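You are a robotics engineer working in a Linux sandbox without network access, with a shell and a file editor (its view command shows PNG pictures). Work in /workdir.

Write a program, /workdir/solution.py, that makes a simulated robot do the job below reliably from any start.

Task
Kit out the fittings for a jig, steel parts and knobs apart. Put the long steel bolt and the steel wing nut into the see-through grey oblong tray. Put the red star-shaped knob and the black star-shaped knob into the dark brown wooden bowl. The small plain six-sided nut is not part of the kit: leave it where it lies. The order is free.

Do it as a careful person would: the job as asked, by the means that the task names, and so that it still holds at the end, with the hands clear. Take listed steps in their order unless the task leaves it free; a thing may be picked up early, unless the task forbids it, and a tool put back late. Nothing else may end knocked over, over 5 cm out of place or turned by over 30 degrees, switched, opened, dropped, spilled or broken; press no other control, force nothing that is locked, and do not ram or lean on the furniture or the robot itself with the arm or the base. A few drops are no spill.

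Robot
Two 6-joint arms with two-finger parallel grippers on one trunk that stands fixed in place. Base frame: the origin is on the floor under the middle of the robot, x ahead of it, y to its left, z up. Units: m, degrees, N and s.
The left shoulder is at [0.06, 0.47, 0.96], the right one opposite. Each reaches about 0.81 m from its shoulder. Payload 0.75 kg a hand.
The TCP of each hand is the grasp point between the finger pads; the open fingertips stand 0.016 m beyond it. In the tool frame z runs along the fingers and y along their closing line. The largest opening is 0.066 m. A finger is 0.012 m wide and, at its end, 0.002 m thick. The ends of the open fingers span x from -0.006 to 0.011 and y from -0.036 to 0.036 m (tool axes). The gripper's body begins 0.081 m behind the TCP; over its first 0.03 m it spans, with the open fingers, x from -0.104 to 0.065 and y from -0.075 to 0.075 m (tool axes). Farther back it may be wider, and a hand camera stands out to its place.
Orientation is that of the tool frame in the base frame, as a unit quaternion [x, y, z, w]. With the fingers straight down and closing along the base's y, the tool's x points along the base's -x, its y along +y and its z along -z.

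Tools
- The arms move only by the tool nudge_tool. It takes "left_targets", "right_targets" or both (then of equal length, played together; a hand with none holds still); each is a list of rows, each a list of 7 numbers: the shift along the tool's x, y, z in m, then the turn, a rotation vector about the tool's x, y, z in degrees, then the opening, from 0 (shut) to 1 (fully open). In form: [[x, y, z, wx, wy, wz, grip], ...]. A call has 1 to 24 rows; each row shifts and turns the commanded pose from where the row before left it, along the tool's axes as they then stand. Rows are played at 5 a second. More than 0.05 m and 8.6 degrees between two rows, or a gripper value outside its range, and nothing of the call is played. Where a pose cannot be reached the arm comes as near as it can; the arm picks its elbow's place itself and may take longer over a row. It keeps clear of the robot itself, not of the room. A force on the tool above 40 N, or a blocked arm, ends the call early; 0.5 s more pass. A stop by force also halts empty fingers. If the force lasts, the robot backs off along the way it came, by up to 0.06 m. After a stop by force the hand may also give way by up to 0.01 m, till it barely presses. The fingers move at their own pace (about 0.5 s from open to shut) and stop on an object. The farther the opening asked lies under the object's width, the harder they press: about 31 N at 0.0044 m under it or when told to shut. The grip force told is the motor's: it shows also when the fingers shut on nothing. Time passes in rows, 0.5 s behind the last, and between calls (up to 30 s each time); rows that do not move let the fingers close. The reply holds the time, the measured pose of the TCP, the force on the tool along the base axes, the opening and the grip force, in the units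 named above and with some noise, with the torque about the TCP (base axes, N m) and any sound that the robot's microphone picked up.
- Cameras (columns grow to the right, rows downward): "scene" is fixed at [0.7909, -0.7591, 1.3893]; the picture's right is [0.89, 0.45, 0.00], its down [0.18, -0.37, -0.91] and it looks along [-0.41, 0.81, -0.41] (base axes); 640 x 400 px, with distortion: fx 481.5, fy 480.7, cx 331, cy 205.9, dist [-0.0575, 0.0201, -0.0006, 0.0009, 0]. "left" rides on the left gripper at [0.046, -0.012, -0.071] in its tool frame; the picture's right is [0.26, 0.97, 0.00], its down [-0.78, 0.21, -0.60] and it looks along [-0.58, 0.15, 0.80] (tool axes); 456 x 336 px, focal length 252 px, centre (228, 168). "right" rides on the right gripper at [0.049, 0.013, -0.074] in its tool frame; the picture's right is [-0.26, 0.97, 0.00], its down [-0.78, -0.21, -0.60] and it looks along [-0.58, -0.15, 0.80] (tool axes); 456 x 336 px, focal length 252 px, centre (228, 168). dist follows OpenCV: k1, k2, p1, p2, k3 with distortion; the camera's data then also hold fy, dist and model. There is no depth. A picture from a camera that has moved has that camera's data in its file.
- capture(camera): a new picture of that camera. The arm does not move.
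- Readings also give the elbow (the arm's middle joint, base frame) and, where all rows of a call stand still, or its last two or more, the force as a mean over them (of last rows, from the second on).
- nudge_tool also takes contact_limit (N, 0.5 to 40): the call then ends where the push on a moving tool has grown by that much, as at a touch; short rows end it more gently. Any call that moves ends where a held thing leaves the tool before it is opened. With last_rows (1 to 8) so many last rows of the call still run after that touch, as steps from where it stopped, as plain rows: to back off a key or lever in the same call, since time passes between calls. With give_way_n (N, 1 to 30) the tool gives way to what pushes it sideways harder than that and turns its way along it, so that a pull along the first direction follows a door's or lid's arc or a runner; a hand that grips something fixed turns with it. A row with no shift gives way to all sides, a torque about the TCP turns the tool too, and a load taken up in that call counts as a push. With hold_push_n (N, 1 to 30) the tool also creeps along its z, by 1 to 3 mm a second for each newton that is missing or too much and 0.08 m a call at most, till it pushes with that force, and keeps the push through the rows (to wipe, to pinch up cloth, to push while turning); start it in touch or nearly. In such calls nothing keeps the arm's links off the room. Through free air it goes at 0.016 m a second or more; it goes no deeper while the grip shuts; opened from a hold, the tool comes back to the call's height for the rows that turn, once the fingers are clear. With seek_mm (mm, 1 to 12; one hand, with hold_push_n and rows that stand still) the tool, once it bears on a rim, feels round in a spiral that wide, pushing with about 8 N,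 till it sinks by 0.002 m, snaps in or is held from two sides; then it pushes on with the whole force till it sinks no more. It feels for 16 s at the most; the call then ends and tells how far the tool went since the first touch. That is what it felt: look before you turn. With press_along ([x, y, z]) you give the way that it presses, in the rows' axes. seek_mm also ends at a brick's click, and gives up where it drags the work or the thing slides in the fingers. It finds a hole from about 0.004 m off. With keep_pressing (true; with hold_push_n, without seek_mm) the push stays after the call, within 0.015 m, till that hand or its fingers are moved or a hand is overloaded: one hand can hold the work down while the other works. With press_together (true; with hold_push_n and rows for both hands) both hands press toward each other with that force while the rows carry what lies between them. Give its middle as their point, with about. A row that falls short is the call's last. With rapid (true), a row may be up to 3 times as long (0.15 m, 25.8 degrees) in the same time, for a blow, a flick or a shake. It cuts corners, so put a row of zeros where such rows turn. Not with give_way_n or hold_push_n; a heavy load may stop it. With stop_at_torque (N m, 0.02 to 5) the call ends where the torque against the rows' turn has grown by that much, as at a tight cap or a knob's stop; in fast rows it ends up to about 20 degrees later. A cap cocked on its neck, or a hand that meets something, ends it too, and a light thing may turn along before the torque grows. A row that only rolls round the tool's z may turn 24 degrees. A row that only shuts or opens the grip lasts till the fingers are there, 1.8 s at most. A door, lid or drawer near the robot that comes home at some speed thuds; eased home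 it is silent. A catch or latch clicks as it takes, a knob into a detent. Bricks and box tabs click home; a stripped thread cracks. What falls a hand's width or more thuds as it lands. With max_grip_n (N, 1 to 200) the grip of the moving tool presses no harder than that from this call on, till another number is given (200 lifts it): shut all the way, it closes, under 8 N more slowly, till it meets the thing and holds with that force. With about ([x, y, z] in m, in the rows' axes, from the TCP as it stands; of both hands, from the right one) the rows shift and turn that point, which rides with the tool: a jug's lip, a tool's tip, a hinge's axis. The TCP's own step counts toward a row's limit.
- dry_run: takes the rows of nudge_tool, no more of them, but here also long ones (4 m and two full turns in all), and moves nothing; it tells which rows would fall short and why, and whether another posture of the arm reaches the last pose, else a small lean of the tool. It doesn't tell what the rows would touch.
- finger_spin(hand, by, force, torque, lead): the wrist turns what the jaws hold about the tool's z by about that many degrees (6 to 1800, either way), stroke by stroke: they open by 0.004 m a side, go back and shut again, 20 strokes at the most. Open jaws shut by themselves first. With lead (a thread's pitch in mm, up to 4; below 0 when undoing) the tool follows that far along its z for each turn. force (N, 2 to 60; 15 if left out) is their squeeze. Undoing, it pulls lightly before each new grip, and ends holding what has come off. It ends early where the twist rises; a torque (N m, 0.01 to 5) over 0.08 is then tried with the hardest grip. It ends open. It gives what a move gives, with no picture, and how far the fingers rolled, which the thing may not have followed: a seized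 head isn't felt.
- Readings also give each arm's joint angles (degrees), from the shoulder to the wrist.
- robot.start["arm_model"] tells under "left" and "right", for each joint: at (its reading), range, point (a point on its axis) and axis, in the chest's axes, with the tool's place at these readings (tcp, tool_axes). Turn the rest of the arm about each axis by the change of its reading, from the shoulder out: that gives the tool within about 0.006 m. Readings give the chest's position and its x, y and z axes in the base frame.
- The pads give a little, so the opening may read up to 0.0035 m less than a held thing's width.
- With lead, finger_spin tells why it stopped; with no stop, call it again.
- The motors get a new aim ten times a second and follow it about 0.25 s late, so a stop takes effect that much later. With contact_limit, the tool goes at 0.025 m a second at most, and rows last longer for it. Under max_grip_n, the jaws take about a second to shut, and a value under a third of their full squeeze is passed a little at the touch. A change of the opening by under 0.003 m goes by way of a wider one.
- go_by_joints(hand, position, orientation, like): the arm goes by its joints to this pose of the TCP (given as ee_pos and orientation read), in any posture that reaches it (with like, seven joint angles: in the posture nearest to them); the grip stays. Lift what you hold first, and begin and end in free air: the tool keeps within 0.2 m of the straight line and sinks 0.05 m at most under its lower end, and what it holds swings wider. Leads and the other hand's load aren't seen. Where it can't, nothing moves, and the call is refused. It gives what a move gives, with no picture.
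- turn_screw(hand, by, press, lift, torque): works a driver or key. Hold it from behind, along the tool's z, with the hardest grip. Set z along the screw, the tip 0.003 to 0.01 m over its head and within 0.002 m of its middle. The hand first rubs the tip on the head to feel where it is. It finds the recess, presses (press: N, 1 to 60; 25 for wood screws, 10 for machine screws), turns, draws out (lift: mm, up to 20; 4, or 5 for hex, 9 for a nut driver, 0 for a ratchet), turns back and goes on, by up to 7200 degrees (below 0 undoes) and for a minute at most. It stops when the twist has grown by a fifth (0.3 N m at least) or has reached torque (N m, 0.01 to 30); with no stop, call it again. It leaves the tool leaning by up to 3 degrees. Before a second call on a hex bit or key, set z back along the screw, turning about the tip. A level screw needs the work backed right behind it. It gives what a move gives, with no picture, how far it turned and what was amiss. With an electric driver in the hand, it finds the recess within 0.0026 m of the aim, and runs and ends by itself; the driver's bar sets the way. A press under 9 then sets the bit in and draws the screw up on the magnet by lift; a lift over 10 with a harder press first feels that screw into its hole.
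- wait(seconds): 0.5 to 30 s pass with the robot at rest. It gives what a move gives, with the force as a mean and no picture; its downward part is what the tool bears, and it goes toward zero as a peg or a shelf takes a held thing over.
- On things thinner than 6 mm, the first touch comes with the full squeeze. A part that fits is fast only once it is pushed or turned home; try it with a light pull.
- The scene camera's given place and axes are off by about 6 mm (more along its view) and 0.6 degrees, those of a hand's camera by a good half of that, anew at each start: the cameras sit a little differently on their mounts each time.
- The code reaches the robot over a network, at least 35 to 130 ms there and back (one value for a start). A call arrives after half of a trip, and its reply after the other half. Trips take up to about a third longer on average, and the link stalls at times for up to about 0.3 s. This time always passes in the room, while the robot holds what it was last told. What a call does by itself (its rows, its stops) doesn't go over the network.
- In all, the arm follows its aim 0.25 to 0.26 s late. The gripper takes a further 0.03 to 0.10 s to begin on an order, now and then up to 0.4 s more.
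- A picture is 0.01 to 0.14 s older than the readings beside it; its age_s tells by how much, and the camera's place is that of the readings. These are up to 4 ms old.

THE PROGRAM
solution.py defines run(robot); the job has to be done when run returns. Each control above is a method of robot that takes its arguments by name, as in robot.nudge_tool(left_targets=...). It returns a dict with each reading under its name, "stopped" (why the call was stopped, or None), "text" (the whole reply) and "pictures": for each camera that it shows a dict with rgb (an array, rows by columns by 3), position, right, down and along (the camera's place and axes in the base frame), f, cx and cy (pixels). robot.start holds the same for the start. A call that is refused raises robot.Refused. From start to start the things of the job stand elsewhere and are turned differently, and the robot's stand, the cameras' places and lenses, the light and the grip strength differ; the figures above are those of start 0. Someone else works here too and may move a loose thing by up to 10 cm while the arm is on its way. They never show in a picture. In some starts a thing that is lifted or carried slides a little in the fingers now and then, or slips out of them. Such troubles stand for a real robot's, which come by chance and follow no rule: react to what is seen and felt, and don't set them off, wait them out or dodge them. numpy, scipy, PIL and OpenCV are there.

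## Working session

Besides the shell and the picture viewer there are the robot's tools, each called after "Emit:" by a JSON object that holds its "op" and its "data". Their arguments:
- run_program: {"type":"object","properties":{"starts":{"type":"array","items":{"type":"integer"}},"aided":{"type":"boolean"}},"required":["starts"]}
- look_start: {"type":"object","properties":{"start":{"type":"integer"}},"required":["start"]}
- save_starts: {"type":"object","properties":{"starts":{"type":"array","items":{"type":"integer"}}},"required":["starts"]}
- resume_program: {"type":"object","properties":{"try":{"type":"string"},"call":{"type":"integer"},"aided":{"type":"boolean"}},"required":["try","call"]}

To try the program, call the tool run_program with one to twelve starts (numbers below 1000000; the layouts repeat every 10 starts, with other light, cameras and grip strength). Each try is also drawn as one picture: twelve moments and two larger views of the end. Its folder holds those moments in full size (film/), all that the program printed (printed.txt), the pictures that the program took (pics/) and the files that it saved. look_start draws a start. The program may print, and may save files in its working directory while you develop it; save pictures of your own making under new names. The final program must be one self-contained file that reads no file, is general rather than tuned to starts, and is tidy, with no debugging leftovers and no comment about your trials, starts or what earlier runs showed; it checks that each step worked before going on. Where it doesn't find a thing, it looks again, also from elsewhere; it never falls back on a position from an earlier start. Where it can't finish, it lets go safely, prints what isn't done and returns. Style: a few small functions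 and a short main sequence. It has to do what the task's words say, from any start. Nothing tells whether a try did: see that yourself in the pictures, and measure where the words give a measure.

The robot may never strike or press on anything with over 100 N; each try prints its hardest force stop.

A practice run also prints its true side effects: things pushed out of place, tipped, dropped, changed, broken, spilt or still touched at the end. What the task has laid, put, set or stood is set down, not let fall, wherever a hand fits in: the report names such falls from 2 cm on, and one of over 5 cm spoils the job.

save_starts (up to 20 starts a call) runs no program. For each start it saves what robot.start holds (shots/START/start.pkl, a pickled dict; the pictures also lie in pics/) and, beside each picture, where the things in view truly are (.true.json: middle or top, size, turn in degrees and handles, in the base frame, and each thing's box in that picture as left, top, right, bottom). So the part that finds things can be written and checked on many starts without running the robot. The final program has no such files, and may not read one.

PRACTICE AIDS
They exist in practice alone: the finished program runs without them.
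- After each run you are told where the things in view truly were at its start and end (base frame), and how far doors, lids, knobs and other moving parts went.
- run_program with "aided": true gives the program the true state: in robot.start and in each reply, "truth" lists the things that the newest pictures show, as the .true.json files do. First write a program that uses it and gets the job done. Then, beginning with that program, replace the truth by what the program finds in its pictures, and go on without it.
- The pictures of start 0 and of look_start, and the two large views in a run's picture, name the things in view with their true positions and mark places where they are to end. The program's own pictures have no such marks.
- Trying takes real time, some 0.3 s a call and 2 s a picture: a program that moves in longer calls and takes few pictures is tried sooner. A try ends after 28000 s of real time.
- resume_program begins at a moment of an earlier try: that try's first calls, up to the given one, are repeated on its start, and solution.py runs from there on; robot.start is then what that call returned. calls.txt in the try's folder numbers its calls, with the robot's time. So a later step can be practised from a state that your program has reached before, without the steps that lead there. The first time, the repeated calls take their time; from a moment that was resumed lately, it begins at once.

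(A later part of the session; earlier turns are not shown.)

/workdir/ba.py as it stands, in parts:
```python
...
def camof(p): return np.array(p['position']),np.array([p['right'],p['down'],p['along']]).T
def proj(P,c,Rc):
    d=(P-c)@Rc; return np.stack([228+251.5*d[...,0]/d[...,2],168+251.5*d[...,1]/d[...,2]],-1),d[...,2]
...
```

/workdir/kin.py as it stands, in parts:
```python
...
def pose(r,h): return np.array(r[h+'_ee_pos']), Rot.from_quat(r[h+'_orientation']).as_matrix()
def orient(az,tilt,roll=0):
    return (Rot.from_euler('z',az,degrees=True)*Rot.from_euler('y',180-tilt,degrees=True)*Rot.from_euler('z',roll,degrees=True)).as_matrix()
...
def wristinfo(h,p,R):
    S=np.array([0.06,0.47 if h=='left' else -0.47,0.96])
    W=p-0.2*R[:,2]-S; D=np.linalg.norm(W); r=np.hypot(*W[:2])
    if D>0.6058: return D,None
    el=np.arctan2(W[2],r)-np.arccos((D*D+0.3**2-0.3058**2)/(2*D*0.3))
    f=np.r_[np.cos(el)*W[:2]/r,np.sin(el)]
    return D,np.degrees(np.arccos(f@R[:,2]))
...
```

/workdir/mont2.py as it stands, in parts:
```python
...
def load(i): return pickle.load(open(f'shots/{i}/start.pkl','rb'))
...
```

```bash
cd /workdir; cat > cov.py <<'E'
from ba import *
L=pickle.load(open('runs/004_start4/log.pkl','rb'))
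mx=np.max([c['pictures'][h]['rgb'].mean(2) for h,q,R,r,c in L[1:14]],0)
free=cv2.erode((mx>110).astype('u1'),np.ones((25,25)),borderValue=0)
h,q,R,r,c=L[2]; tp,tR=pose(r,h); cp,cR=camof(c['pictures'][h]); off=(tR.T@(cp-tp),tR.T@cR)
X,Y=np.meshgrid(np.arange(0.9,0.28,-.02),np.arange(0.24,-0.6,-.02),indexing='ij'); G=np.stack([X,Y,np.full_like(X,0.93)],-1)
want=(np.hypot(X-.06,Y+.47)<0.80)&(X<.86)&(X>.31)&(Y>-.55)&(Y<.1)
def seen(p,R):
    c=p+R@off[0];uv,z=proj(G,c,R@off[1]); uv[z<0]=-9
    d=G-c;dist=np.linalg.norm(d,axis=-1)
    return (cv2.remap(free,uv.astype('f4'),None,cv2.INTER_NEAREST)>0)&(dist<0.46)&(-d[...,2]/dist>0.6)
C=[]
for x in np.arange(.3,.66,.05):
  for y in np.arange(-.4,.06,.05):
    for z in(1.15,1.2):
      for hd in (-60,-30,0,30,60,90,120):
        for t in (-10,0,10,20,30):
          for ro in (0,-60,60):
            R=orient(hd,t,ro);p=np.array([x,y,z]);D,b=wristinfo('right',p,R)
            az=np.degrees(np.arctan2(y+.47,x-.06))
            if D<.59 and b<120 and abs(hd-ro-az)<110 and abs(hd-az)<60: C.append(((x,y,z,hd,t,ro),seen(p,R)))
print(len(C)); A=np.array([c[1][want] for c in C]).astype('f4')
sel=list(np.random.default_rng(0).integers(0,len(C),6))
val=lambda n:(np.minimum(n,1)*2+np.minimum(n,2)+.3*np.minimum(n,3)).sum(-1)
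for it in range(6):
  for k in range(len(sel)):
    n=A[sel].sum(0)-A[sel[k]]; sel[k]=val(n+A).argmax()
for k in sel: print(np.round(C[k][0],2))
n=sum(C[k][1].astype(int) for k in sel)
for i in range(0,len(X),1): print('%.2f '%X[i,0]+''.join(str(a) if w else '.' for a,w in zip(n[i],want[i])))
E
python3 cov.py
```

```text
2479
[ 0.55 -0.35  1.15 30.   20.    0.  ]
[ 0.35 -0.15  1.15 30.    0.    0.  ]
[  0.45  -0.2    1.15  60.    20.   -60.  ]
[  0.55  -0.35   1.15   0.    20.   -60.  ]
[  0.3   -0.35   1.15  60.   -10.     0.  ]
[  0.4   -0.4    1.15   0.   -10.     0.  ]
0.90 ..........................................
0.88 ..........................................
0.86 ..........................................
0.84 ...........................0111111111100..
0.82 ........................2222111111112211..
0.80 .....................0222222221111122221..
0.78 ...................012222222222111222211..
0.76 .................00222222222222222222111..
0.74 ...............1001122222222222222221111..
0.72 .............111011112222222222222211111..
0.70 ............1111211112222223333333322110..
0.68 ...........11111211111222233333333222221..
0.66 ..........011111101111122223333332222221..
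0.64 ........00111112221122122223333322222111..
0.62 ........00111233332222112223333221111111..
0.60 ........00122233332222111122321111122111..
0.58 ........01122233333222122111211211122111..
0.56 ........11222222333222112211112221122211..
0.54 ........22222222222122122210222211222211..
0.52 ........12222222222322222221122211222210..
0.50 ........11222222223323222221122211222220..
0.48 ........11122222233322122222122212222210..
0.46 ........11112222333332222222212112222211..
0.44 ........11111222333332333222222112222211..
0.42 ........11111123333332333333332122222221..
0.40 ........11111113333333333333333222222221..
0.38 ........11111113222333222333332222222211..
0.36 ........11111132222333222211222222222111..
0.34 ........11222222222333211111111122221111..
0.32 ........12222111122122211111111111101111..
0.30 ..........................................
```

```bash
cd /workdir; mkdir -p src; cat > src/a_core.py <<'E'
import cv2
import numpy as np
from scipy.optimize import least_squares
from scipy.spatial.transform import Rotation

BENCH = 0.93                          # height of the bench top; each arm measures its own offset
OPEN = 0.066
UPPER_ARM, FOREARM, HAND = 0.3058, 0.300, 0.200
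TIP_CORNERS = np.array([[0.0095, -0.033, 0.016], [0.0095, 0.033, 0.016]])

# Looks over the right half of the bench (mirrored for the left): x, y, z, heading, tilt, roll.
SURVEY = [(0.30, -0.35, 1.15, 60, -10, 0), (0.35, -0.15, 1.15, 30, 0, 0),
          (0.45, -0.20, 1.15, 60, 20, -60), (0.54, -0.22, 1.14, 40, 30, 30),
          (0.55, -0.35, 1.15, 25, 20, 0), (0.55, -0.35, 1.15, 0, 20, -60),
          (0.40, -0.40, 1.15, 0, -10, 0)]


# ---------------------------------------------------------------- geometry

def frame(position=(0, 0, 0), rotvec=(0, 0, 0)):
    pose = np.eye(4)
    pose[:3, :3] = cv2.Rodrigues(np.array(rotvec, float))[0]
    pose[:3, 3] = position
    return pose


def hand_pose(position, heading, tilt, roll=0):
    """Fingers down, tilted toward the heading, then rolled about their own axis."""
    pose = frame(position)
    pose[:3, :3] = Rotation.from_euler("ZYZ", [heading, 180 - tilt, roll], degrees=True).as_matrix()
    return pose


def moved(pose, points):
    return points @ pose[:3, :3].T + pose[:3, 3]


def hinge(axis, point, angle):
    pose = frame(rotvec=axis * angle)
    pose[:3, 3] = point - pose[:3, :3] @ point
    return pose


def turn_between(start, goal):
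    return Rotation.from_matrix(start[:3, :3].T @ goal[:3, :3]).as_rotvec()


def grid(*spans, step=0.008):
    """Points that fill a box."""
    axes = [np.linspace(low, high, int(np.ceil((high - low) / step)) + 1) for low, high in spans]
    return np.stack(np.meshgrid(*axes, indexing="ij"), -1).reshape(-1, len(spans))


def fingers(opening):
    """The two fingers as point clouds in the tool frame."""
    slices = [(0.016, 0.006, 0.002)] + [(0.016 - d, 0.006 + 0.34 * d, 0.002 + 0.42 * d)
                                        for d in (0.006, 0.012, 0.02, 0.03, 0.04, 0.05, 0.062)]
    finger = np.vstack([grid((0.003 - wide, 0.003 + wide), (opening / 2, opening / 2 + thick), (z, z))
                        for z, wide, thick in slices + [(-0.066, 0.027, 0.034)]])
    return finger * [1, -1, 1], finger


# ---------------------------------------------------------------- the arms

class Arm:
    """One arm, with the errors of its readings as measured from its own pictures."""

    # Joint offsets, tool shift, camera turn, base shift: how large each is expected to be.
    SPREAD = np.r_[np.radians([1, 1, 1, 3, 3, 3]), [0.006] * 3, np.radians([0.4] * 3), 0.006, 0.006, 0.01]

    def __init__(self, robot, side):
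        self.robot, self.side, self.reply = robot, side, robot.start
        self.model = robot.start["arm_model"][side]
        self.chest = np.array(robot.start["chest position"])
        self.shoulder = self.chest + self.model["point"][1]
        self.errors = np.zeros(len(self.SPREAD))
        self.given_mount = np.linalg.inv(self.read_pose()) @ camera_frame(robot.start["pictures"][side])
        self.mount = self.given_mount.copy()
        self.grip = 1.0

    def reading(self, name):
        return self.reply[f"{self.side}_{name}"]

    def read_pose(self):
        return frame(self.reading("ee_pos"), Rotation.from_quat(self.reading("orientation")).as_rotvec())

    def joint_axes(self):
        chain, axes = frame(self.chest), []
        for axis, point, at, angle in zip(np.array(self.model["axis"]), np.array(self.model["point"]),
                                          self.model["at"], self.reading("joint angles")):
            if axis.any():
                axes.append((chain[:3, :3] @ axis, moved(chain, point)))
                chain = chain @ hinge(axis, point, np.radians(angle - at))
        return axes

    def corrected(self, read_pose, axes):
        chain = frame(self.errors[12:])
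        for (axis, point), offset in zip(axes, self.errors):
            chain = chain @ hinge(axis, point, offset)
        return chain @ read_pose @ frame(self.errors[6:9])

    def pose(self):
        return self.corrected(self.read_pose(), self.joint_axes())

    def step(self, goal, **limits):
        """One straight move by what is missing to the goal; returns why it stopped early, if it did."""
        start = self.pose()
        shift = self.read_pose()[:3, :3].T @ (goal - start)[:3, 3]
        turn = self.read_pose()[:3, :3].T @ start[:3, :3] @ turn_between(start, goal)
        count = int(max(np.linalg.norm(shift) / 0.03, np.linalg.norm(turn) / np.radians(8))) + 1
        rows = [[*(frame(rotvec=-turn * k / count)[:3, :3] @ shift / count).tolist(),
                 *np.degrees(turn / count).tolist(), self.grip] for k in range(count)]
        for first in range(0, count, 24):
            self.reply = self.robot.nudge_tool(**{f"{self.side}_targets": rows[first:first + 24]}, **limits)
            if self.reply["stopped"]:
                break
        return self.reply["stopped"]


# ---------------------------------------------------------------- pictures

def camera_frame(picture):
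    pose = frame(picture["position"])
    pose[:3, :3] = np.column_stack([picture["right"], picture["down"], picture["along"]])
    return pose


class View:
    """A picture from a hand's camera, and the way between its pixels and the room."""

    def __init__(self, arm):
        picture = arm.robot.capture(camera=arm.side)["pictures"][arm.side]
        self.arm, self.rgb, self.focal = arm, picture["rgb"], picture["f"]
        self.centre = np.array([picture["cx"], picture["cy"]]) - 0.5
        self.read_pose = camera_frame(picture) @ np.linalg.inv(arm.given_mount)
        self.axes, self.opening = arm.joint_axes(), arm.reading("opening")
        self.update()

    def update(self):
        self.tool = self.arm.corrected(self.read_pose, self.axes)
        self.camera = self.tool @ self.arm.mount @ frame(rotvec=self.arm.errors[9:12])

    def project(self, points):
        local = (points - self.camera[:3, 3]) @ self.camera[:3, :3]
        return self.centre + self.focal * local[..., :2] / np.maximum(local[..., 2:], 0.004)

    def ground(self, pixels, height=0.0):
        """Where the pixels' rays come down to this height over the bench."""
        flat = (pixels - self.centre) / self.focal
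        rays = np.concatenate([flat, np.ones_like(flat[..., :1])], -1) @ self.camera[:3, :3].T
        return self.camera[:3, 3] + rays * (BENCH + height - self.camera[2, 3]) / np.minimum(rays[..., 2:], -0.01)

    def silhouette(self, parts):
        mask = np.zeros(self.rgb.shape[:2], np.uint8)
        for part in parts:
            outline = cv2.convexHull((self.project(part) * 8).astype(np.int32))
            cv2.fillConvexPoly(mask, outline, 1, shift=3)
        return mask


def measure_mount(arm, views):
    """Shift the camera on its mount until the open fingertips project to where they are seen."""
    brightest = np.max([view.rgb.mean(2) for view in views], 0).astype(np.float32)
    view, seen = views[0], []
    for corner, inward in zip(view.project(moved(view.tool, TIP_CORNERS)), (1, -1)):
        window = cv2.resize(cv2.getRectSubPix(brightest, (60, 60), tuple(corner)), None, fx=4, fy=4)
        rows, columns = np.nonzero(window < np.percentile(window, [5, 60]).mean())
        tip = np.argmax(inward * columns - rows)
        seen.append(corner + (np.array([columns[tip], rows[tip]]) + 0.5) / 4 - 30)
    shift = least_squares(lambda d: (view.project(moved(view.tool, TIP_CORNERS - d)) - seen).ravel(),
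                          np.zeros(3), x_scale=0.001).x
    arm.mount[:3, 3] += shift
    return shift, seen
E
cat > dev_log.py <<'E'


# ---- development harness
import pickle as _pickle
class _Rec:
    def __init__(s, robot): s.r = robot; s.start = robot.start; s.Refused = robot.Refused; s.log = [('start', {}, robot.start)]
    def __getattr__(s, n):
        def f(**k):
            o = getattr(s.r, n)(**k); s.log.append((n, k, o)); return o
        return f
_run = run
def run(robot):
    rec = _Rec(robot)
    try: _run(rec)
    finally: _pickle.dump(rec.log, open('log.pkl', 'wb'))
E
cat > t_collect.py <<'E'

def reach(arm,P):
    W=P[:3,3]-0.2*P[:3,2]-arm.shoulder; D=np.linalg.norm(W); r=np.hypot(*W[:2])
    if D>0.597: return False
    el=np.arctan2(W[2],r)-np.arccos((D*D+0.3**2-0.3058**2)/(2*D*0.3))
    return np.degrees(np.arccos(np.r_[np.cos(el)*W[:2]/r,np.sin(el)]@P[:3,2]))<120
def run(robot):
    arms=[Arm(robot,'right'),Arm(robot,'left')]; T={}
    for arm,s in zip(arms,(1,-1)):
        for x,y,z,hd,t,ro in SURVEY:
            arm.step(hand_pose((x,s*y,z),s*hd,t,s*ro)); View(arm)
            for t in robot.log[-1][2]['truth']:
                if 'size' in t: T[t['name']+str(t['centre'][0]>0.0 and round(t['centre'][0],2))]=t
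        for t in T.values():
            c=np.array(t['centre'])
            if t['name'] in (('bolt','wing nut','nut','clear parts tray') if s>0 else ('star knob','turned walnut bowl')):
                az=np.degrees(np.arctan2(*(c-arm.shoulder)[[1,0]]))
                if np.hypot(*(c-arm.shoulder)[:2])>0.78: continue
                big=t['size'][0]>0.08
                for roll,dist,g in (((0,0.16,1),(0,0.11,.15)) if big else ((40,0.13,1),(-30,0.10,1),(0,0.06,1))):
                    for tilt in range(0,75,5):
                        P=hand_pose(c+[0,0,dist],az,tilt,roll); P[:2,3]-=P[:2,2]*min(dist*1.3,.12)+P[:2,0]*(.0 if not big else .02)
                        if reach(arm,P):
                            arm.grip=g; arm.step(P); arm.step(P); View(arm); break
                arm.grip=1.0
                P=arm.pose(); P[:3,3]+=np.array([0,0,.05])-.04*P[:3,2]; arm.step(P)
        arm.step(hand_pose((.3,-s*.42,1.15),0,0))
E
cat src/a_core.py t_collect.py dev_log.py > solution.py
```

```text
(no output)
```

Emit:
{"op": "run_program", "data": {"starts": [0,1,2,3,5,6,7,8,9,14], "aided": true}}

```text
start 0: the program ran to its end; ended at 89 s after 84 calls; force stops 0; side effects: none; picture: runs/005_start0/film.png
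truly, at the start (base frame, m): bolt middle [0.497, -0.342, 0.939], turned -45.0 degrees; clear parts tray middle [0.593, -0.165, 0.947], turned -107.0 degrees; wing nut middle [0.574, -0.279, 0.94], turned 99.0 degrees; star knob middle [0.459, 0.195, 0.95], turned -117.0 degrees; turned walnut bowl middle [0.522, 0.053, 0.957], turned -168.0 degrees; star knob middle [0.733, 0.203, 0.95], turned 113.0 degrees; spare bar lamp middle [0.527, 0.667, 0.941], turned -172.0 degrees
truly, at the end (base frame, m): bolt middle [0.497, -0.342, 0.939], turned -45.0 degrees; clear parts tray middle [0.593, -0.165, 0.947], turned -107.0 degrees; wing nut middle [0.574, -0.279, 0.94], turned 99.0 degrees; star knob middle [0.459, 0.195, 0.95], turned -117.0 degrees; turned walnut bowl middle [0.522, 0.053, 0.957], turned -168.0 degrees; star knob middle [0.733, 0.203, 0.95], turned 113.0 degrees; spare bar lamp middle [0.527, 0.667, 0.941], turned -172.0 degrees

start 1: the program ran to its end; ended at 94 s after 84 calls; force stops 0; side effects: none; picture: runs/005_start1/film.png
truly, at the start (base frame, m): bolt middle [0.56, -0.307, 0.939], turned 88.0 degrees; clear parts tray middle [0.456, -0.003, 0.947], turned -98.0 degrees; wing nut middle [0.61, -0.059, 0.94], turned 32.0 degrees; star knob middle [0.462, 0.32, 0.95], turned -86.0 degrees; turned walnut bowl middle [0.448, 0.198, 0.957], turned -85.0 degrees; star knob middle [0.633, 0.319, 0.95], turned 127.0 degrees; end chest top drawer middle [0.514, -0.48, 0.785], slid to 0.0 (shut 0.0, open 0.42)
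truly, at the end (base frame, m): bolt middle [0.594, -0.241, 0.939], turned 89.0 degrees; clear parts tray middle [0.456, -0.003, 0.947], turned -98.0 degrees; wing nut middle [0.61, -0.059, 0.94], turned 32.0 degrees; star knob middle [0.462, 0.32, 0.95], turned -86.0 degrees; turned walnut bowl middle [0.448, 0.198, 0.957], turned -85.0 degrees; star knob middle [0.633, 0.319, 0.95], turned 127.0 degrees; end chest top drawer middle [0.514, -0.48, 0.785], slid to 0.0 (shut 0.0, open 0.42)
truly, parts that move: end chest top drawer slides from 0 (shut) to 420 (open) mm: 0 at the start, 0 to 0 on the way, 0 at the end

start 2: the program ran to its end; ended at 94 s after 84 calls; force stops 0; side effects: none; picture: runs/005_start2/film.png
truly, at the start (base frame, m): bolt middle [0.69, -0.302, 0.939], turned -125.0 degrees; clear parts tray middle [0.507, -0.135, 0.947], turned 134.0 degrees; wing nut middle [0.762, -0.178, 0.94], turned 154.0 degrees; star knob middle [0.557, 0.244, 0.95], turned -26.0 degrees; turned walnut bowl middle [0.695, 0.103, 0.957], turned -14.0 degrees; star knob middle [0.793, 0.255, 0.95], turned 40.0 degrees
truly, at the end (base frame, m): bolt middle [0.69, -0.302, 0.939], turned -125.0 degrees; clear parts tray middle [0.507, -0.135, 0.947], turned 134.0 degrees; wing nut middle [0.762, -0.178, 0.94], turned 154.0 degrees; star knob middle [0.557, 0.244, 0.95], turned -26.0 degrees; turned walnut bowl middle [0.695, 0.103, 0.957], turned -14.0 degrees; star knob middle [0.793, 0.255, 0.95], turned 40.0 degrees

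start 3: the program ran to its end; ended at 91 s after 84 calls; force stops 1, the hardest at 40 N; side effects: none; picture: runs/005_start3/film.png
truly, at the start (base frame, m): bolt middle [0.528, -0.238, 0.939], turned -156.0 degrees; clear parts tray middle [0.556, -0.057, 0.947], turned 89.0 degrees; wing nut middle [0.62, -0.184, 0.94], turned 125.0 degrees; star knob middle [0.518, 0.282, 0.95], turned 180.0 degrees; turned walnut bowl middle [0.509, 0.131, 0.957], turned 159.0 degrees; star knob middle [0.683, 0.197, 0.95], turned 94.0 degrees
truly, at the end (base frame, m): bolt middle [0.528, -0.238, 0.939], turned -156.0 degrees; clear parts tray middle [0.556, -0.057, 0.947], turned 89.0 degrees; wing nut middle [0.62, -0.184, 0.94], turned 125.0 degrees; star knob middle [0.518, 0.282, 0.95], turned 180.0 degrees; turned walnut bowl middle [0.509, 0.131, 0.957], turned 159.0 degrees; star knob middle [0.683, 0.197, 0.95], turned 94.0 degrees

start 5: the program ran to its end; ended at 102 s after 94 calls; force stops 0; side effects: none; picture: runs/005_start5/film.png
truly, at the start (base frame, m): bolt middle [0.474, -0.334, 0.939], turned -48.0 degrees; clear parts tray middle [0.519, -0.082, 0.948], turned 93.0 degrees; wing nut middle [0.544, -0.295, 0.94], turned 58.0 degrees; star knob middle [0.553, 0.294, 0.95], turned -166.0 degrees; turned walnut bowl middle [0.488, 0.073, 0.957], turned -99.0 degrees; star knob middle [0.631, 0.296, 0.95], turned 116.0 degrees
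truly, at the end (base frame, m): bolt middle [0.474, -0.334, 0.939], turned -48.0 degrees; clear parts tray middle [0.519, -0.082, 0.948], turned 93.0 degrees; wing nut middle [0.544, -0.295, 0.94], turned 58.0 degrees; star knob middle [0.553, 0.294, 0.95], turned -166.0 degrees; turned walnut bowl middle [0.488, 0.073, 0.957], turned -99.0 degrees; star knob middle [0.631, 0.296, 0.95], turned 116.0 degrees
truly, parts that move: end chest top drawer slides from 0 (shut) to 420 (open) mm: 0 at the start, 0 to 0 on the way, 0 at the end

start 6: the program ran to its end; ended at 102 s after 94 calls; force stops 0; side effects: none; picture: runs/005_start6/film.png
truly, at the start (base frame, m): bolt middle [0.369, -0.3, 0.939], turned -121.0 degrees; clear parts tray middle [0.404, -0.151, 0.948], turned -58.0 degrees; wing nut middle [0.566, -0.245, 0.94], turned -49.0 degrees; star knob middle [0.375, 0.218, 0.95], turned -40.0 degrees; turned walnut bowl middle [0.379, 0.03, 0.957], turned -180.0 degrees; star knob middle [0.479, 0.15, 0.95], turned 14.0 degrees; nut middle [0.559, -0.05, 0.934], turned -180.0 degrees; spare bar lamp middle [0.527, 0.717, 0.941], turned -172.0 degrees
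truly, at the end (base frame, m): bolt middle [0.369, -0.3, 0.939], turned -121.0 degrees; clear parts tray middle [0.464, -0.173, 0.947], turned -58.0 degrees; wing nut middle [0.566, -0.245, 0.94], turned -49.0 degrees; star knob middle [0.375, 0.218, 0.95], turned -40.0 degrees; turned walnut bowl middle [0.379, 0.03, 0.957], turned -180.0 degrees; star knob middle [0.479, 0.15, 0.95], turned 14.0 degrees

start 7: the program ran to its end; ended at 97 s after 84 calls; force stops 0; side effects: none; picture: runs/005_start7/film.png
truly, at the start (base frame, m): bolt middle [0.455, -0.292, 0.939], turned 153.0 degrees; clear parts tray middle [0.448, -0.049, 0.947], turned 170.0 degrees; wing nut middle [0.6, -0.167, 0.94], turned 7.0 degrees; star knob middle [0.512, 0.36, 0.95], turned -39.0 degrees; turned walnut bowl middle [0.506, 0.142, 0.957], turned 94.0 degrees; star knob middle [0.745, 0.245, 0.95], turned -25.0 degrees; end chest top drawer middle [0.514, -0.38, 0.785], slid to 0.0 (shut 0.0, open 0.42)
truly, at the end (base frame, m): bolt middle [0.455, -0.292, 0.939], turned 153.0 degrees; clear parts tray middle [0.448, -0.049, 0.947], turned 170.0 degrees; wing nut middle [0.6, -0.167, 0.94], turned 7.0 degrees; star knob middle [0.512, 0.36, 0.95], turned -39.0 degrees; turned walnut bowl middle [0.506, 0.142, 0.957], turned 94.0 degrees; star knob middle [0.745, 0.245, 0.95], turned -25.0 degrees; end chest top drawer middle [0.514, -0.38, 0.785], slid to 0.0 (shut 0.0, open 0.42)
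truly, parts that move: end chest top drawer slides from 0 (shut) to 420 (open) mm: 0 at the start, 0 to 0 on the way, 0 at the end; end chest second drawer slides from 0 (shut) to 420 (open) mm: 0 at the start, 0 to 0 on the way, 0 at the end

start 8: the program ran to its end; ended at 100 s after 94 calls; force stops 0; side effects: none; picture: runs/005_start8/film.png
truly, at the start (base frame, m): bolt middle [0.485, -0.358, 0.939], turned -124.0 degrees; clear parts tray middle [0.403, -0.12, 0.948], turned -120.0 degrees; wing nut middle [0.424, -0.275, 0.94], turned -156.0 degrees; star knob middle [0.368, 0.223, 0.95], turned -146.0 degrees; turned walnut bowl middle [0.533, 0.088, 0.957], turned 84.0 degrees; star knob middle [0.622, 0.282, 0.95], turned 10.0 degrees; spare bar lamp middle [0.527, 0.767, 0.941], turned -172.0 degrees
truly, at the end (base frame, m): bolt middle [0.485, -0.358, 0.939], turned -124.0 degrees; clear parts tray middle [0.403, -0.12, 0.948], turned -120.0 degrees; wing nut middle [0.424, -0.275, 0.94], turned -156.0 degrees; star knob middle [0.368, 0.223, 0.95], turned -146.0 degrees; turned walnut bowl middle [0.533, 0.088, 0.957], turned 84.0 degrees; star knob middle [0.622, 0.282, 0.95], turned 10.0 degrees

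start 9: the program ran to its end; ended at 108 s after 94 calls; force stops 0; side effects: none; picture: runs/005_start9/film.png
truly, at the start (base frame, m): bolt middle [0.615, -0.397, 0.939], turned 148.0 degrees; clear parts tray middle [0.526, -0.193, 0.947], turned 102.0 degrees; wing nut middle [0.523, -0.378, 0.94], turned 122.0 degrees; star knob middle [0.457, 0.187, 0.95], turned -79.0 degrees; turned walnut bowl middle [0.44, -0.01, 0.957], turned 112.0 degrees; star knob middle [0.624, 0.203, 0.95], turned 12.0 degrees; spare bar lamp middle [0.527, 0.767, 0.941], turned -172.0 degrees
truly, at the end (base frame, m): bolt middle [0.666, -0.379, 0.939], turned 142.0 degrees; clear parts tray middle [0.526, -0.193, 0.947], turned 102.0 degrees; wing nut middle [0.523, -0.378, 0.94], turned 122.0 degrees; star knob middle [0.457, 0.187, 0.95], turned -79.0 degrees; turned walnut bowl middle [0.44, -0.01, 0.957], turned 112.0 degrees; star knob middle [0.624, 0.203, 0.95], turned 12.0 degrees

start 14: the program ran to its end; ended at 105 s after 94 calls; force stops 3, the hardest at 40 N; side effects: none; picture: runs/005_start14/film.png
truly, at the start (base frame, m): bolt middle [0.411, -0.401, 0.939], turned -48.0 degrees; clear parts tray middle [0.453, -0.252, 0.947], turned -153.0 degrees; wing nut middle [0.612, -0.248, 0.94], turned 146.0 degrees; star knob middle [0.369, 0.186, 0.95], turned -131.0 degrees; turned walnut bowl middle [0.406, -0.033, 0.957], turned -16.0 degrees; star knob middle [0.504, 0.178, 0.95], turned 10.0 degrees; spare bar lamp middle [0.527, 0.667, 0.941], turned -172.0 degrees; nut middle [0.607, -0.1, 0.934], turned -180.0 degrees
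truly, at the end (base frame, m): bolt middle [0.411, -0.401, 0.939], turned -48.0 degrees; clear parts tray middle [0.453, -0.252, 0.947], turned -153.0 degrees; wing nut middle [0.612, -0.248, 0.94], turned 146.0 degrees; star knob middle [0.369, 0.186, 0.95], turned -131.0 degrees; turned walnut bowl middle [0.406, -0.033, 0.957], turned -16.0 degrees; star knob middle [0.504, 0.178, 0.95], turned 10.0 degrees; spare bar lamp middle [0.527, 0.667, 0.941], turned -172.0 degrees
```

```bash
cd /workdir; cat > q1.py <<'E'
import pickle,numpy as np
for s in (3,14):
    L=pickle.load(open(f'runs/005_start{s}/log.pkl','rb'))
    for i,(n,k,o) in enumerate(L):
        if o['stopped']:
            h='left' if 'left_targets' in k else 'right'
            print(s,i,o['stopped'],o[h+'_ee_pos'],o[h+'_wrist_force'],o[h+'_joint angles'],len(k[h+'_targets']),np.round(k[h+'_targets'][0],3), [l for l in o['text'].split('\n') if not l.startswith(('left_','right_','chest'))])
for s in (1,6,9):
    L=pickle.load(open(f'runs/005_start{s}/log.pkl','rb')); last={}
    for i,(n,k,o) in enumerate(L):
        if 'right_ee_pos' in o: ee=o['right_ee_pos'],o['time']
        for t in o['truth']:
            if t['name'] in('bolt','clear parts tray'):
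                if t['name'] in last and np.linalg.norm(np.subtract(last[t['name']],t['centre']))>.003: print(s,i,n,t['name'],last[t['name']],t['centre'],ee)
                last[t['name']]=t['centre']
for s in (0,1,2,3,5,6,7,8,9,14):
    L=pickle.load(open(f'runs/005_start{s}/log.pkl','rb'))
    print(s,[round(max(np.linalg.norm(o[h+'_wrist_force']) for n,k,o in L if n=='nudge_tool')) for h in ('right','left')], {l[:90] for n,k,o in L if n=='nudge_tool' for l in o['text'].split('\n') if not l.startswith(('left','right','chest','time'))})
E
python3 q1.py
```

```text
3 26 stopped in row 1 (right hand): the force on the tool passed its limit at 40 N (the readings are from after the stop); the commanded pose is now the measured one [0.5231, -0.0831, 1.1025] [-18.9, -14.8, -11.8] [39.9, 36.1, 0.0, 32.6, -0.1, 81.6, 0.0] 1 [-6.000e-03  2.000e-03 -1.700e-02  5.500e-02 -2.151e+00 -3.110e-01
  1.000e+00] ['time: 30.3', "right joints allow a turn about the tool's z of: [170.0, -170.0]", 'stops so far: 1, the hardest at 40 N', 'stopped in row 1 (right hand): the force on the tool passed its limit at 40 N (the readings are from after the stop); the commanded pose is now the measured one']
14 31 stopped in row 3 (right hand): the force on the tool passed its limit at 40 N (the readings are from after the stop); the commanded pose is now the measured one [0.484, -0.235, 1.1698] [-3.8, -2.4, -12.1] [29.0, 32.0, 0.0, 20.4, 0.1, 116.7, -0.3] 3 [-0.    0.   -0.03  0.    0.    0.    1.  ] ['time: 33.5', "right joints allow a turn about the tool's z of: [170.0, -170.0]", 'stops so far: 1, the hardest at 40 N', 'stopped in row 3 (right hand): the force on the tool passed its limit at 40 N (the readings are from after the stop); the commanded pose is now the measured one']
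14 32 stopped in row 1 (right hand): the force on the tool passed its limit at 40 N (the readings are from after the stop); the commanded pose is now the measured one [0.4881, -0.2325, 1.158] [-5.6, -2.6, -9.7] [29.0, 32.4, 0.0, 22.2, 0.1, 115.7, -0.3] 6 [-0.009 -0.012  0.019  0.027 -0.754  7.867  1.   ] ['time: 34.2', "right joints allow a turn about the tool's z of: [170.0, -170.0]", 'stops so far: 2, the hardest at 40 N', 'stopped in row 1 (right hand): the force on the tool passed its limit at 40 N (the readings are from after the stop); the commanded pose is now the measured one']
14 42 stopped in row 1 (right hand): the force on the tool passed its limit at 40 N (the readings are from after the stop); the commanded pose is now the measured one [0.5926, -0.2544, 0.9903] [-8.1, -3.7, -4.7] [22.0, 51.1, 0.0, 22.0, 0.1, 102.1, 0.3] 5 [-2.000e-03  2.500e-02 -8.000e-03 -2.140e+00 -3.452e+00  5.583e+00
  1.000e+00] ['time: 44.7', "right joints allow a turn about the tool's z of: [170.0, -170.0]", 'stops so far: 3, the hardest at 40 N', 'stopped in row 1 (right hand): the force on the tool passed its limit at 40 N (the readings are from after the stop); the commanded pose is now the measured one']
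1 21 nudge_tool bolt [0.56, -0.307, 0.939] [0.594, -0.241, 0.939] ([0.5599, -0.307, 0.9846], 24.5)
6 48 nudge_tool clear parts tray [0.404, -0.151, 0.948] [0.452, -0.169, 0.948] ([0.5325, -0.0752, 1.0123], 49.8)
6 49 nudge_tool clear parts tray [0.452, -0.169, 0.948] [0.464, -0.173, 0.947] ([0.5341, -0.0712, 0.9938], 50.5)
9 21 nudge_tool bolt [0.615, -0.397, 0.939] [0.666, -0.379, 0.939] ([0.6041, -0.3969, 1.0171], 26.2)
0 [34, 32] set()
1 [32, 32] set()
2 [36, 28] set()
3 [35, 34] {'stops so far: 1, the hardest at 40 N', 'stopped in row 1 (right hand): the force on the tool passed its limit at 40 N (the reading'}
5 [37, 34] set()
6 [37, 35] set()
7 [33, 37] set()
8 [31, 36] set()
9 [32, 33] set()
14 [38, 34] {'stops so far: 1, the hardest at 40 N', 'stops so far: 2, the hardest at 40 N', 'stopped in row 3 (right hand): the force on the tool passed its limit at 40 N (the reading', 'stopped in row 1 (right hand): the force on the tool passed its limit at 40 N (the reading', 'stops so far: 3, the hardest at 40 N'}
```

```bash
cd /workdir; cat > replay.py <<'E'
import pickle,sys,time,glob
import numpy as np
np.set_printoptions(suppress=True,precision=2,linewidth=170)
def source(*files):
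    g={}; exec(compile('\n'.join(open('src/'+f).read() for f in files),'src','exec'),g); return g
class Fake:
    def __init__(s,start): s.start=start
    def capture(s,camera): return s.next
def load(g,d):
    L=pickle.load(open(d+'/log.pkl','rb')); rb=Fake(L[0][2])
    arms={h:g['Arm'](rb,h) for h in('right','left')}; V=[]; T={}
    for i,(n,k,o) in enumerate(L[1:]):
        if 'left_ee_pos' in o:
            for a in arms.values(): a.reply=o
        if n=='capture' and k['camera']!='scene':
            rb.next=o; v=g['View'](arms[k['camera']]); v.truth=[t for t in o.get('truth',[]) if 'size' in t]; v.call=i+1; V.append(v)
    return arms,V
RUNS=[f'runs/005_start{s}' for s in (0,1,2,3,5,6,7,8,9,14)]
E
cat > q2.py <<'E'
from replay import *
import cv2
g=source('a_core.py'); S=[];ims=[]
for d in RUNS:
    arms,V=load(g,d)
    for h,a in arms.items():
        W=[v for v in V if v.arm is a]; sh,seen=g['measure_mount'](a,W[:7])
        for v in W:v.update()
        res=(W[0].project(g['moved'](W[0].tool,g['TIP_CORNERS']))-seen).ravel()
        print(d[-7:],h,sh*1000,res,np.array([v.rgb[200:230,400:440].mean() if h=='right' else v.rgb[200:230,16:56].mean() for v in W[:7]]).round(),np.array([np.median(v.rgb[100:300,180:280]) for v in W[:7]]))
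        S.append(sh*1000)
        if len(ims)<8 and h=='right' or h=='left' and len(ims)<8:
            v=W[0] if len(ims)%4<2 else [w for w in W if w.opening<.03][0]
            im=(255*(v.rgb/255)**.7).astype('u1'); m=v.silhouette([g['moved'](v.tool,f) for f in g['fingers'](v.opening)])
            cv2.drawContours(im,cv2.findContours(m,0,1)[0],-1,(0,255,0),1); ims.append(im)
S=np.array(S);print(S[::2].mean(0),S[1::2].mean(0),S.std(0))
cv2.imwrite('v/a.png',np.vstack([np.hstack(ims[k:k+4]) for k in (0,4)])[...,::-1])
E
python3 q2.py
```

```text
_start0 right [-0.61 -4.17  2.42] [-0.23 -0.93  0.21  0.83] [42. 38. 26. 36. 35. 29. 44.] [175. 158. 180. 166. 169. 161. 147.]
_start0 left [ 9.45  1.11 -8.42] [ 0.06 -0.24 -0.06  0.26] [60. 42. 36. 45. 40. 31. 39.] [158. 140. 166. 180. 162. 146. 136.]
_start1 right [-3.66 -4.37 -0.7 ] [-0.   -0.01  0.    0.01] [29. 37. 17. 26. 26. 17. 39.] [150. 151. 142. 129. 131. 126. 109.]
_start1 left [-1.93  0.99 -0.22] [-0.14  0.56  0.16 -0.62] [46. 32. 39. 29. 27. 22. 34.] [116. 127. 159. 167. 159. 135. 157.]
_start2 right [-0.24  2.22  1.13] [-0.18 -0.75  0.17  0.67] [30. 42. 25. 45. 41. 30. 67.] [151. 139. 170. 161. 150. 141. 148.]
_start2 left [ 4.39  0.79 -3.22] [-0.08  0.32  0.09 -0.35] [63. 40. 42. 39. 41. 32. 40.] [171. 140. 157. 189. 194. 165. 183.]
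_start3 right [-0.09 -2.2  -0.37] [ 0.  0. -0. -0.] [42. 44. 18. 45. 40. 26. 63.] [163. 134. 154. 161. 151. 148. 148.]
_start3 left [-2.11 -0.26  3.49] [ 0.02 -0.06 -0.02  0.07] [70. 45. 30. 30. 33. 26. 38.] [164. 133. 155. 161. 161. 149. 151.]
_start5 right [ 3.45  3.11 -3.83] [-0.1  -0.4   0.09  0.36] [ 75.  88.  44.  89.  76.  61. 103.] [202. 201. 148. 176. 175. 173. 175.]
_start5 left [ 1.02  0.32 -2.27] [-0.08  0.34  0.09 -0.37] [58. 52. 41. 34. 34. 26. 42.] [159. 157. 148. 192. 182. 177. 180.]
_start6 right [-4.47 -2.22  5.04] [-0.02 -0.07  0.02  0.07] [47. 49. 24. 40. 42. 30. 69.] [186. 168. 174. 175. 186. 173. 172.]
_start6 left [-1.89 -1.65  4.57] [-0.07  0.29  0.08 -0.33] [73. 46. 32. 35. 38. 29. 44.] [176. 157. 151. 177. 175. 166. 158.]
_start7 right [-0.9   3.07 -0.66] [-0.15 -0.59  0.13  0.53] [42. 46. 23. 47. 40. 25. 78.] [155. 140. 146. 148. 132. 124. 121.]
_start7 left [0.17 4.72 3.39] [-0.05  0.2   0.05 -0.22] [44. 37. 33. 28. 30. 26. 41.] [138. 121. 143. 149. 144. 141. 159.]
_start8 right [ 1.4  -0.48  0.56] [-0.13 -0.52  0.11  0.47] [43. 55. 26. 45. 44. 33. 67.] [156. 162. 191. 151. 162. 155. 157.]
_start8 left [-2.57 -3.29  2.43] [ 0.05 -0.21 -0.06  0.24] [53. 34. 28. 33. 26. 19. 43.] [147. 113. 157. 157. 134. 136. 154.]
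_start9 right [ 2.32 -0.8   3.38] [-0.16 -0.68  0.15  0.61] [48. 47. 24. 47. 39. 28. 65.] [211. 184. 154. 212. 180. 191. 176.]
_start9 left [ 1.09 -2.13 -1.32] [-0.07  0.27  0.07 -0.3 ] [71. 45. 44. 40. 43. 40. 53.] [193. 163. 133. 181. 192. 187. 197.]
start14 right [-1.67 -0.35 -1.04] [-0.02 -0.07  0.02  0.06] [52. 43. 26. 51. 50. 36. 71.] [181. 157. 162. 193. 189. 178. 174.]
start14 left [ 3.    0.61 -4.05] [-0.11  0.47  0.13 -0.52] [69. 43. 37. 39. 41. 34. 42.] [169. 156. 140. 185. 190. 170. 152.]
[-0.45 -0.62  0.59] [ 1.06  0.12 -0.56] [3.11 2.39 3.29]
```

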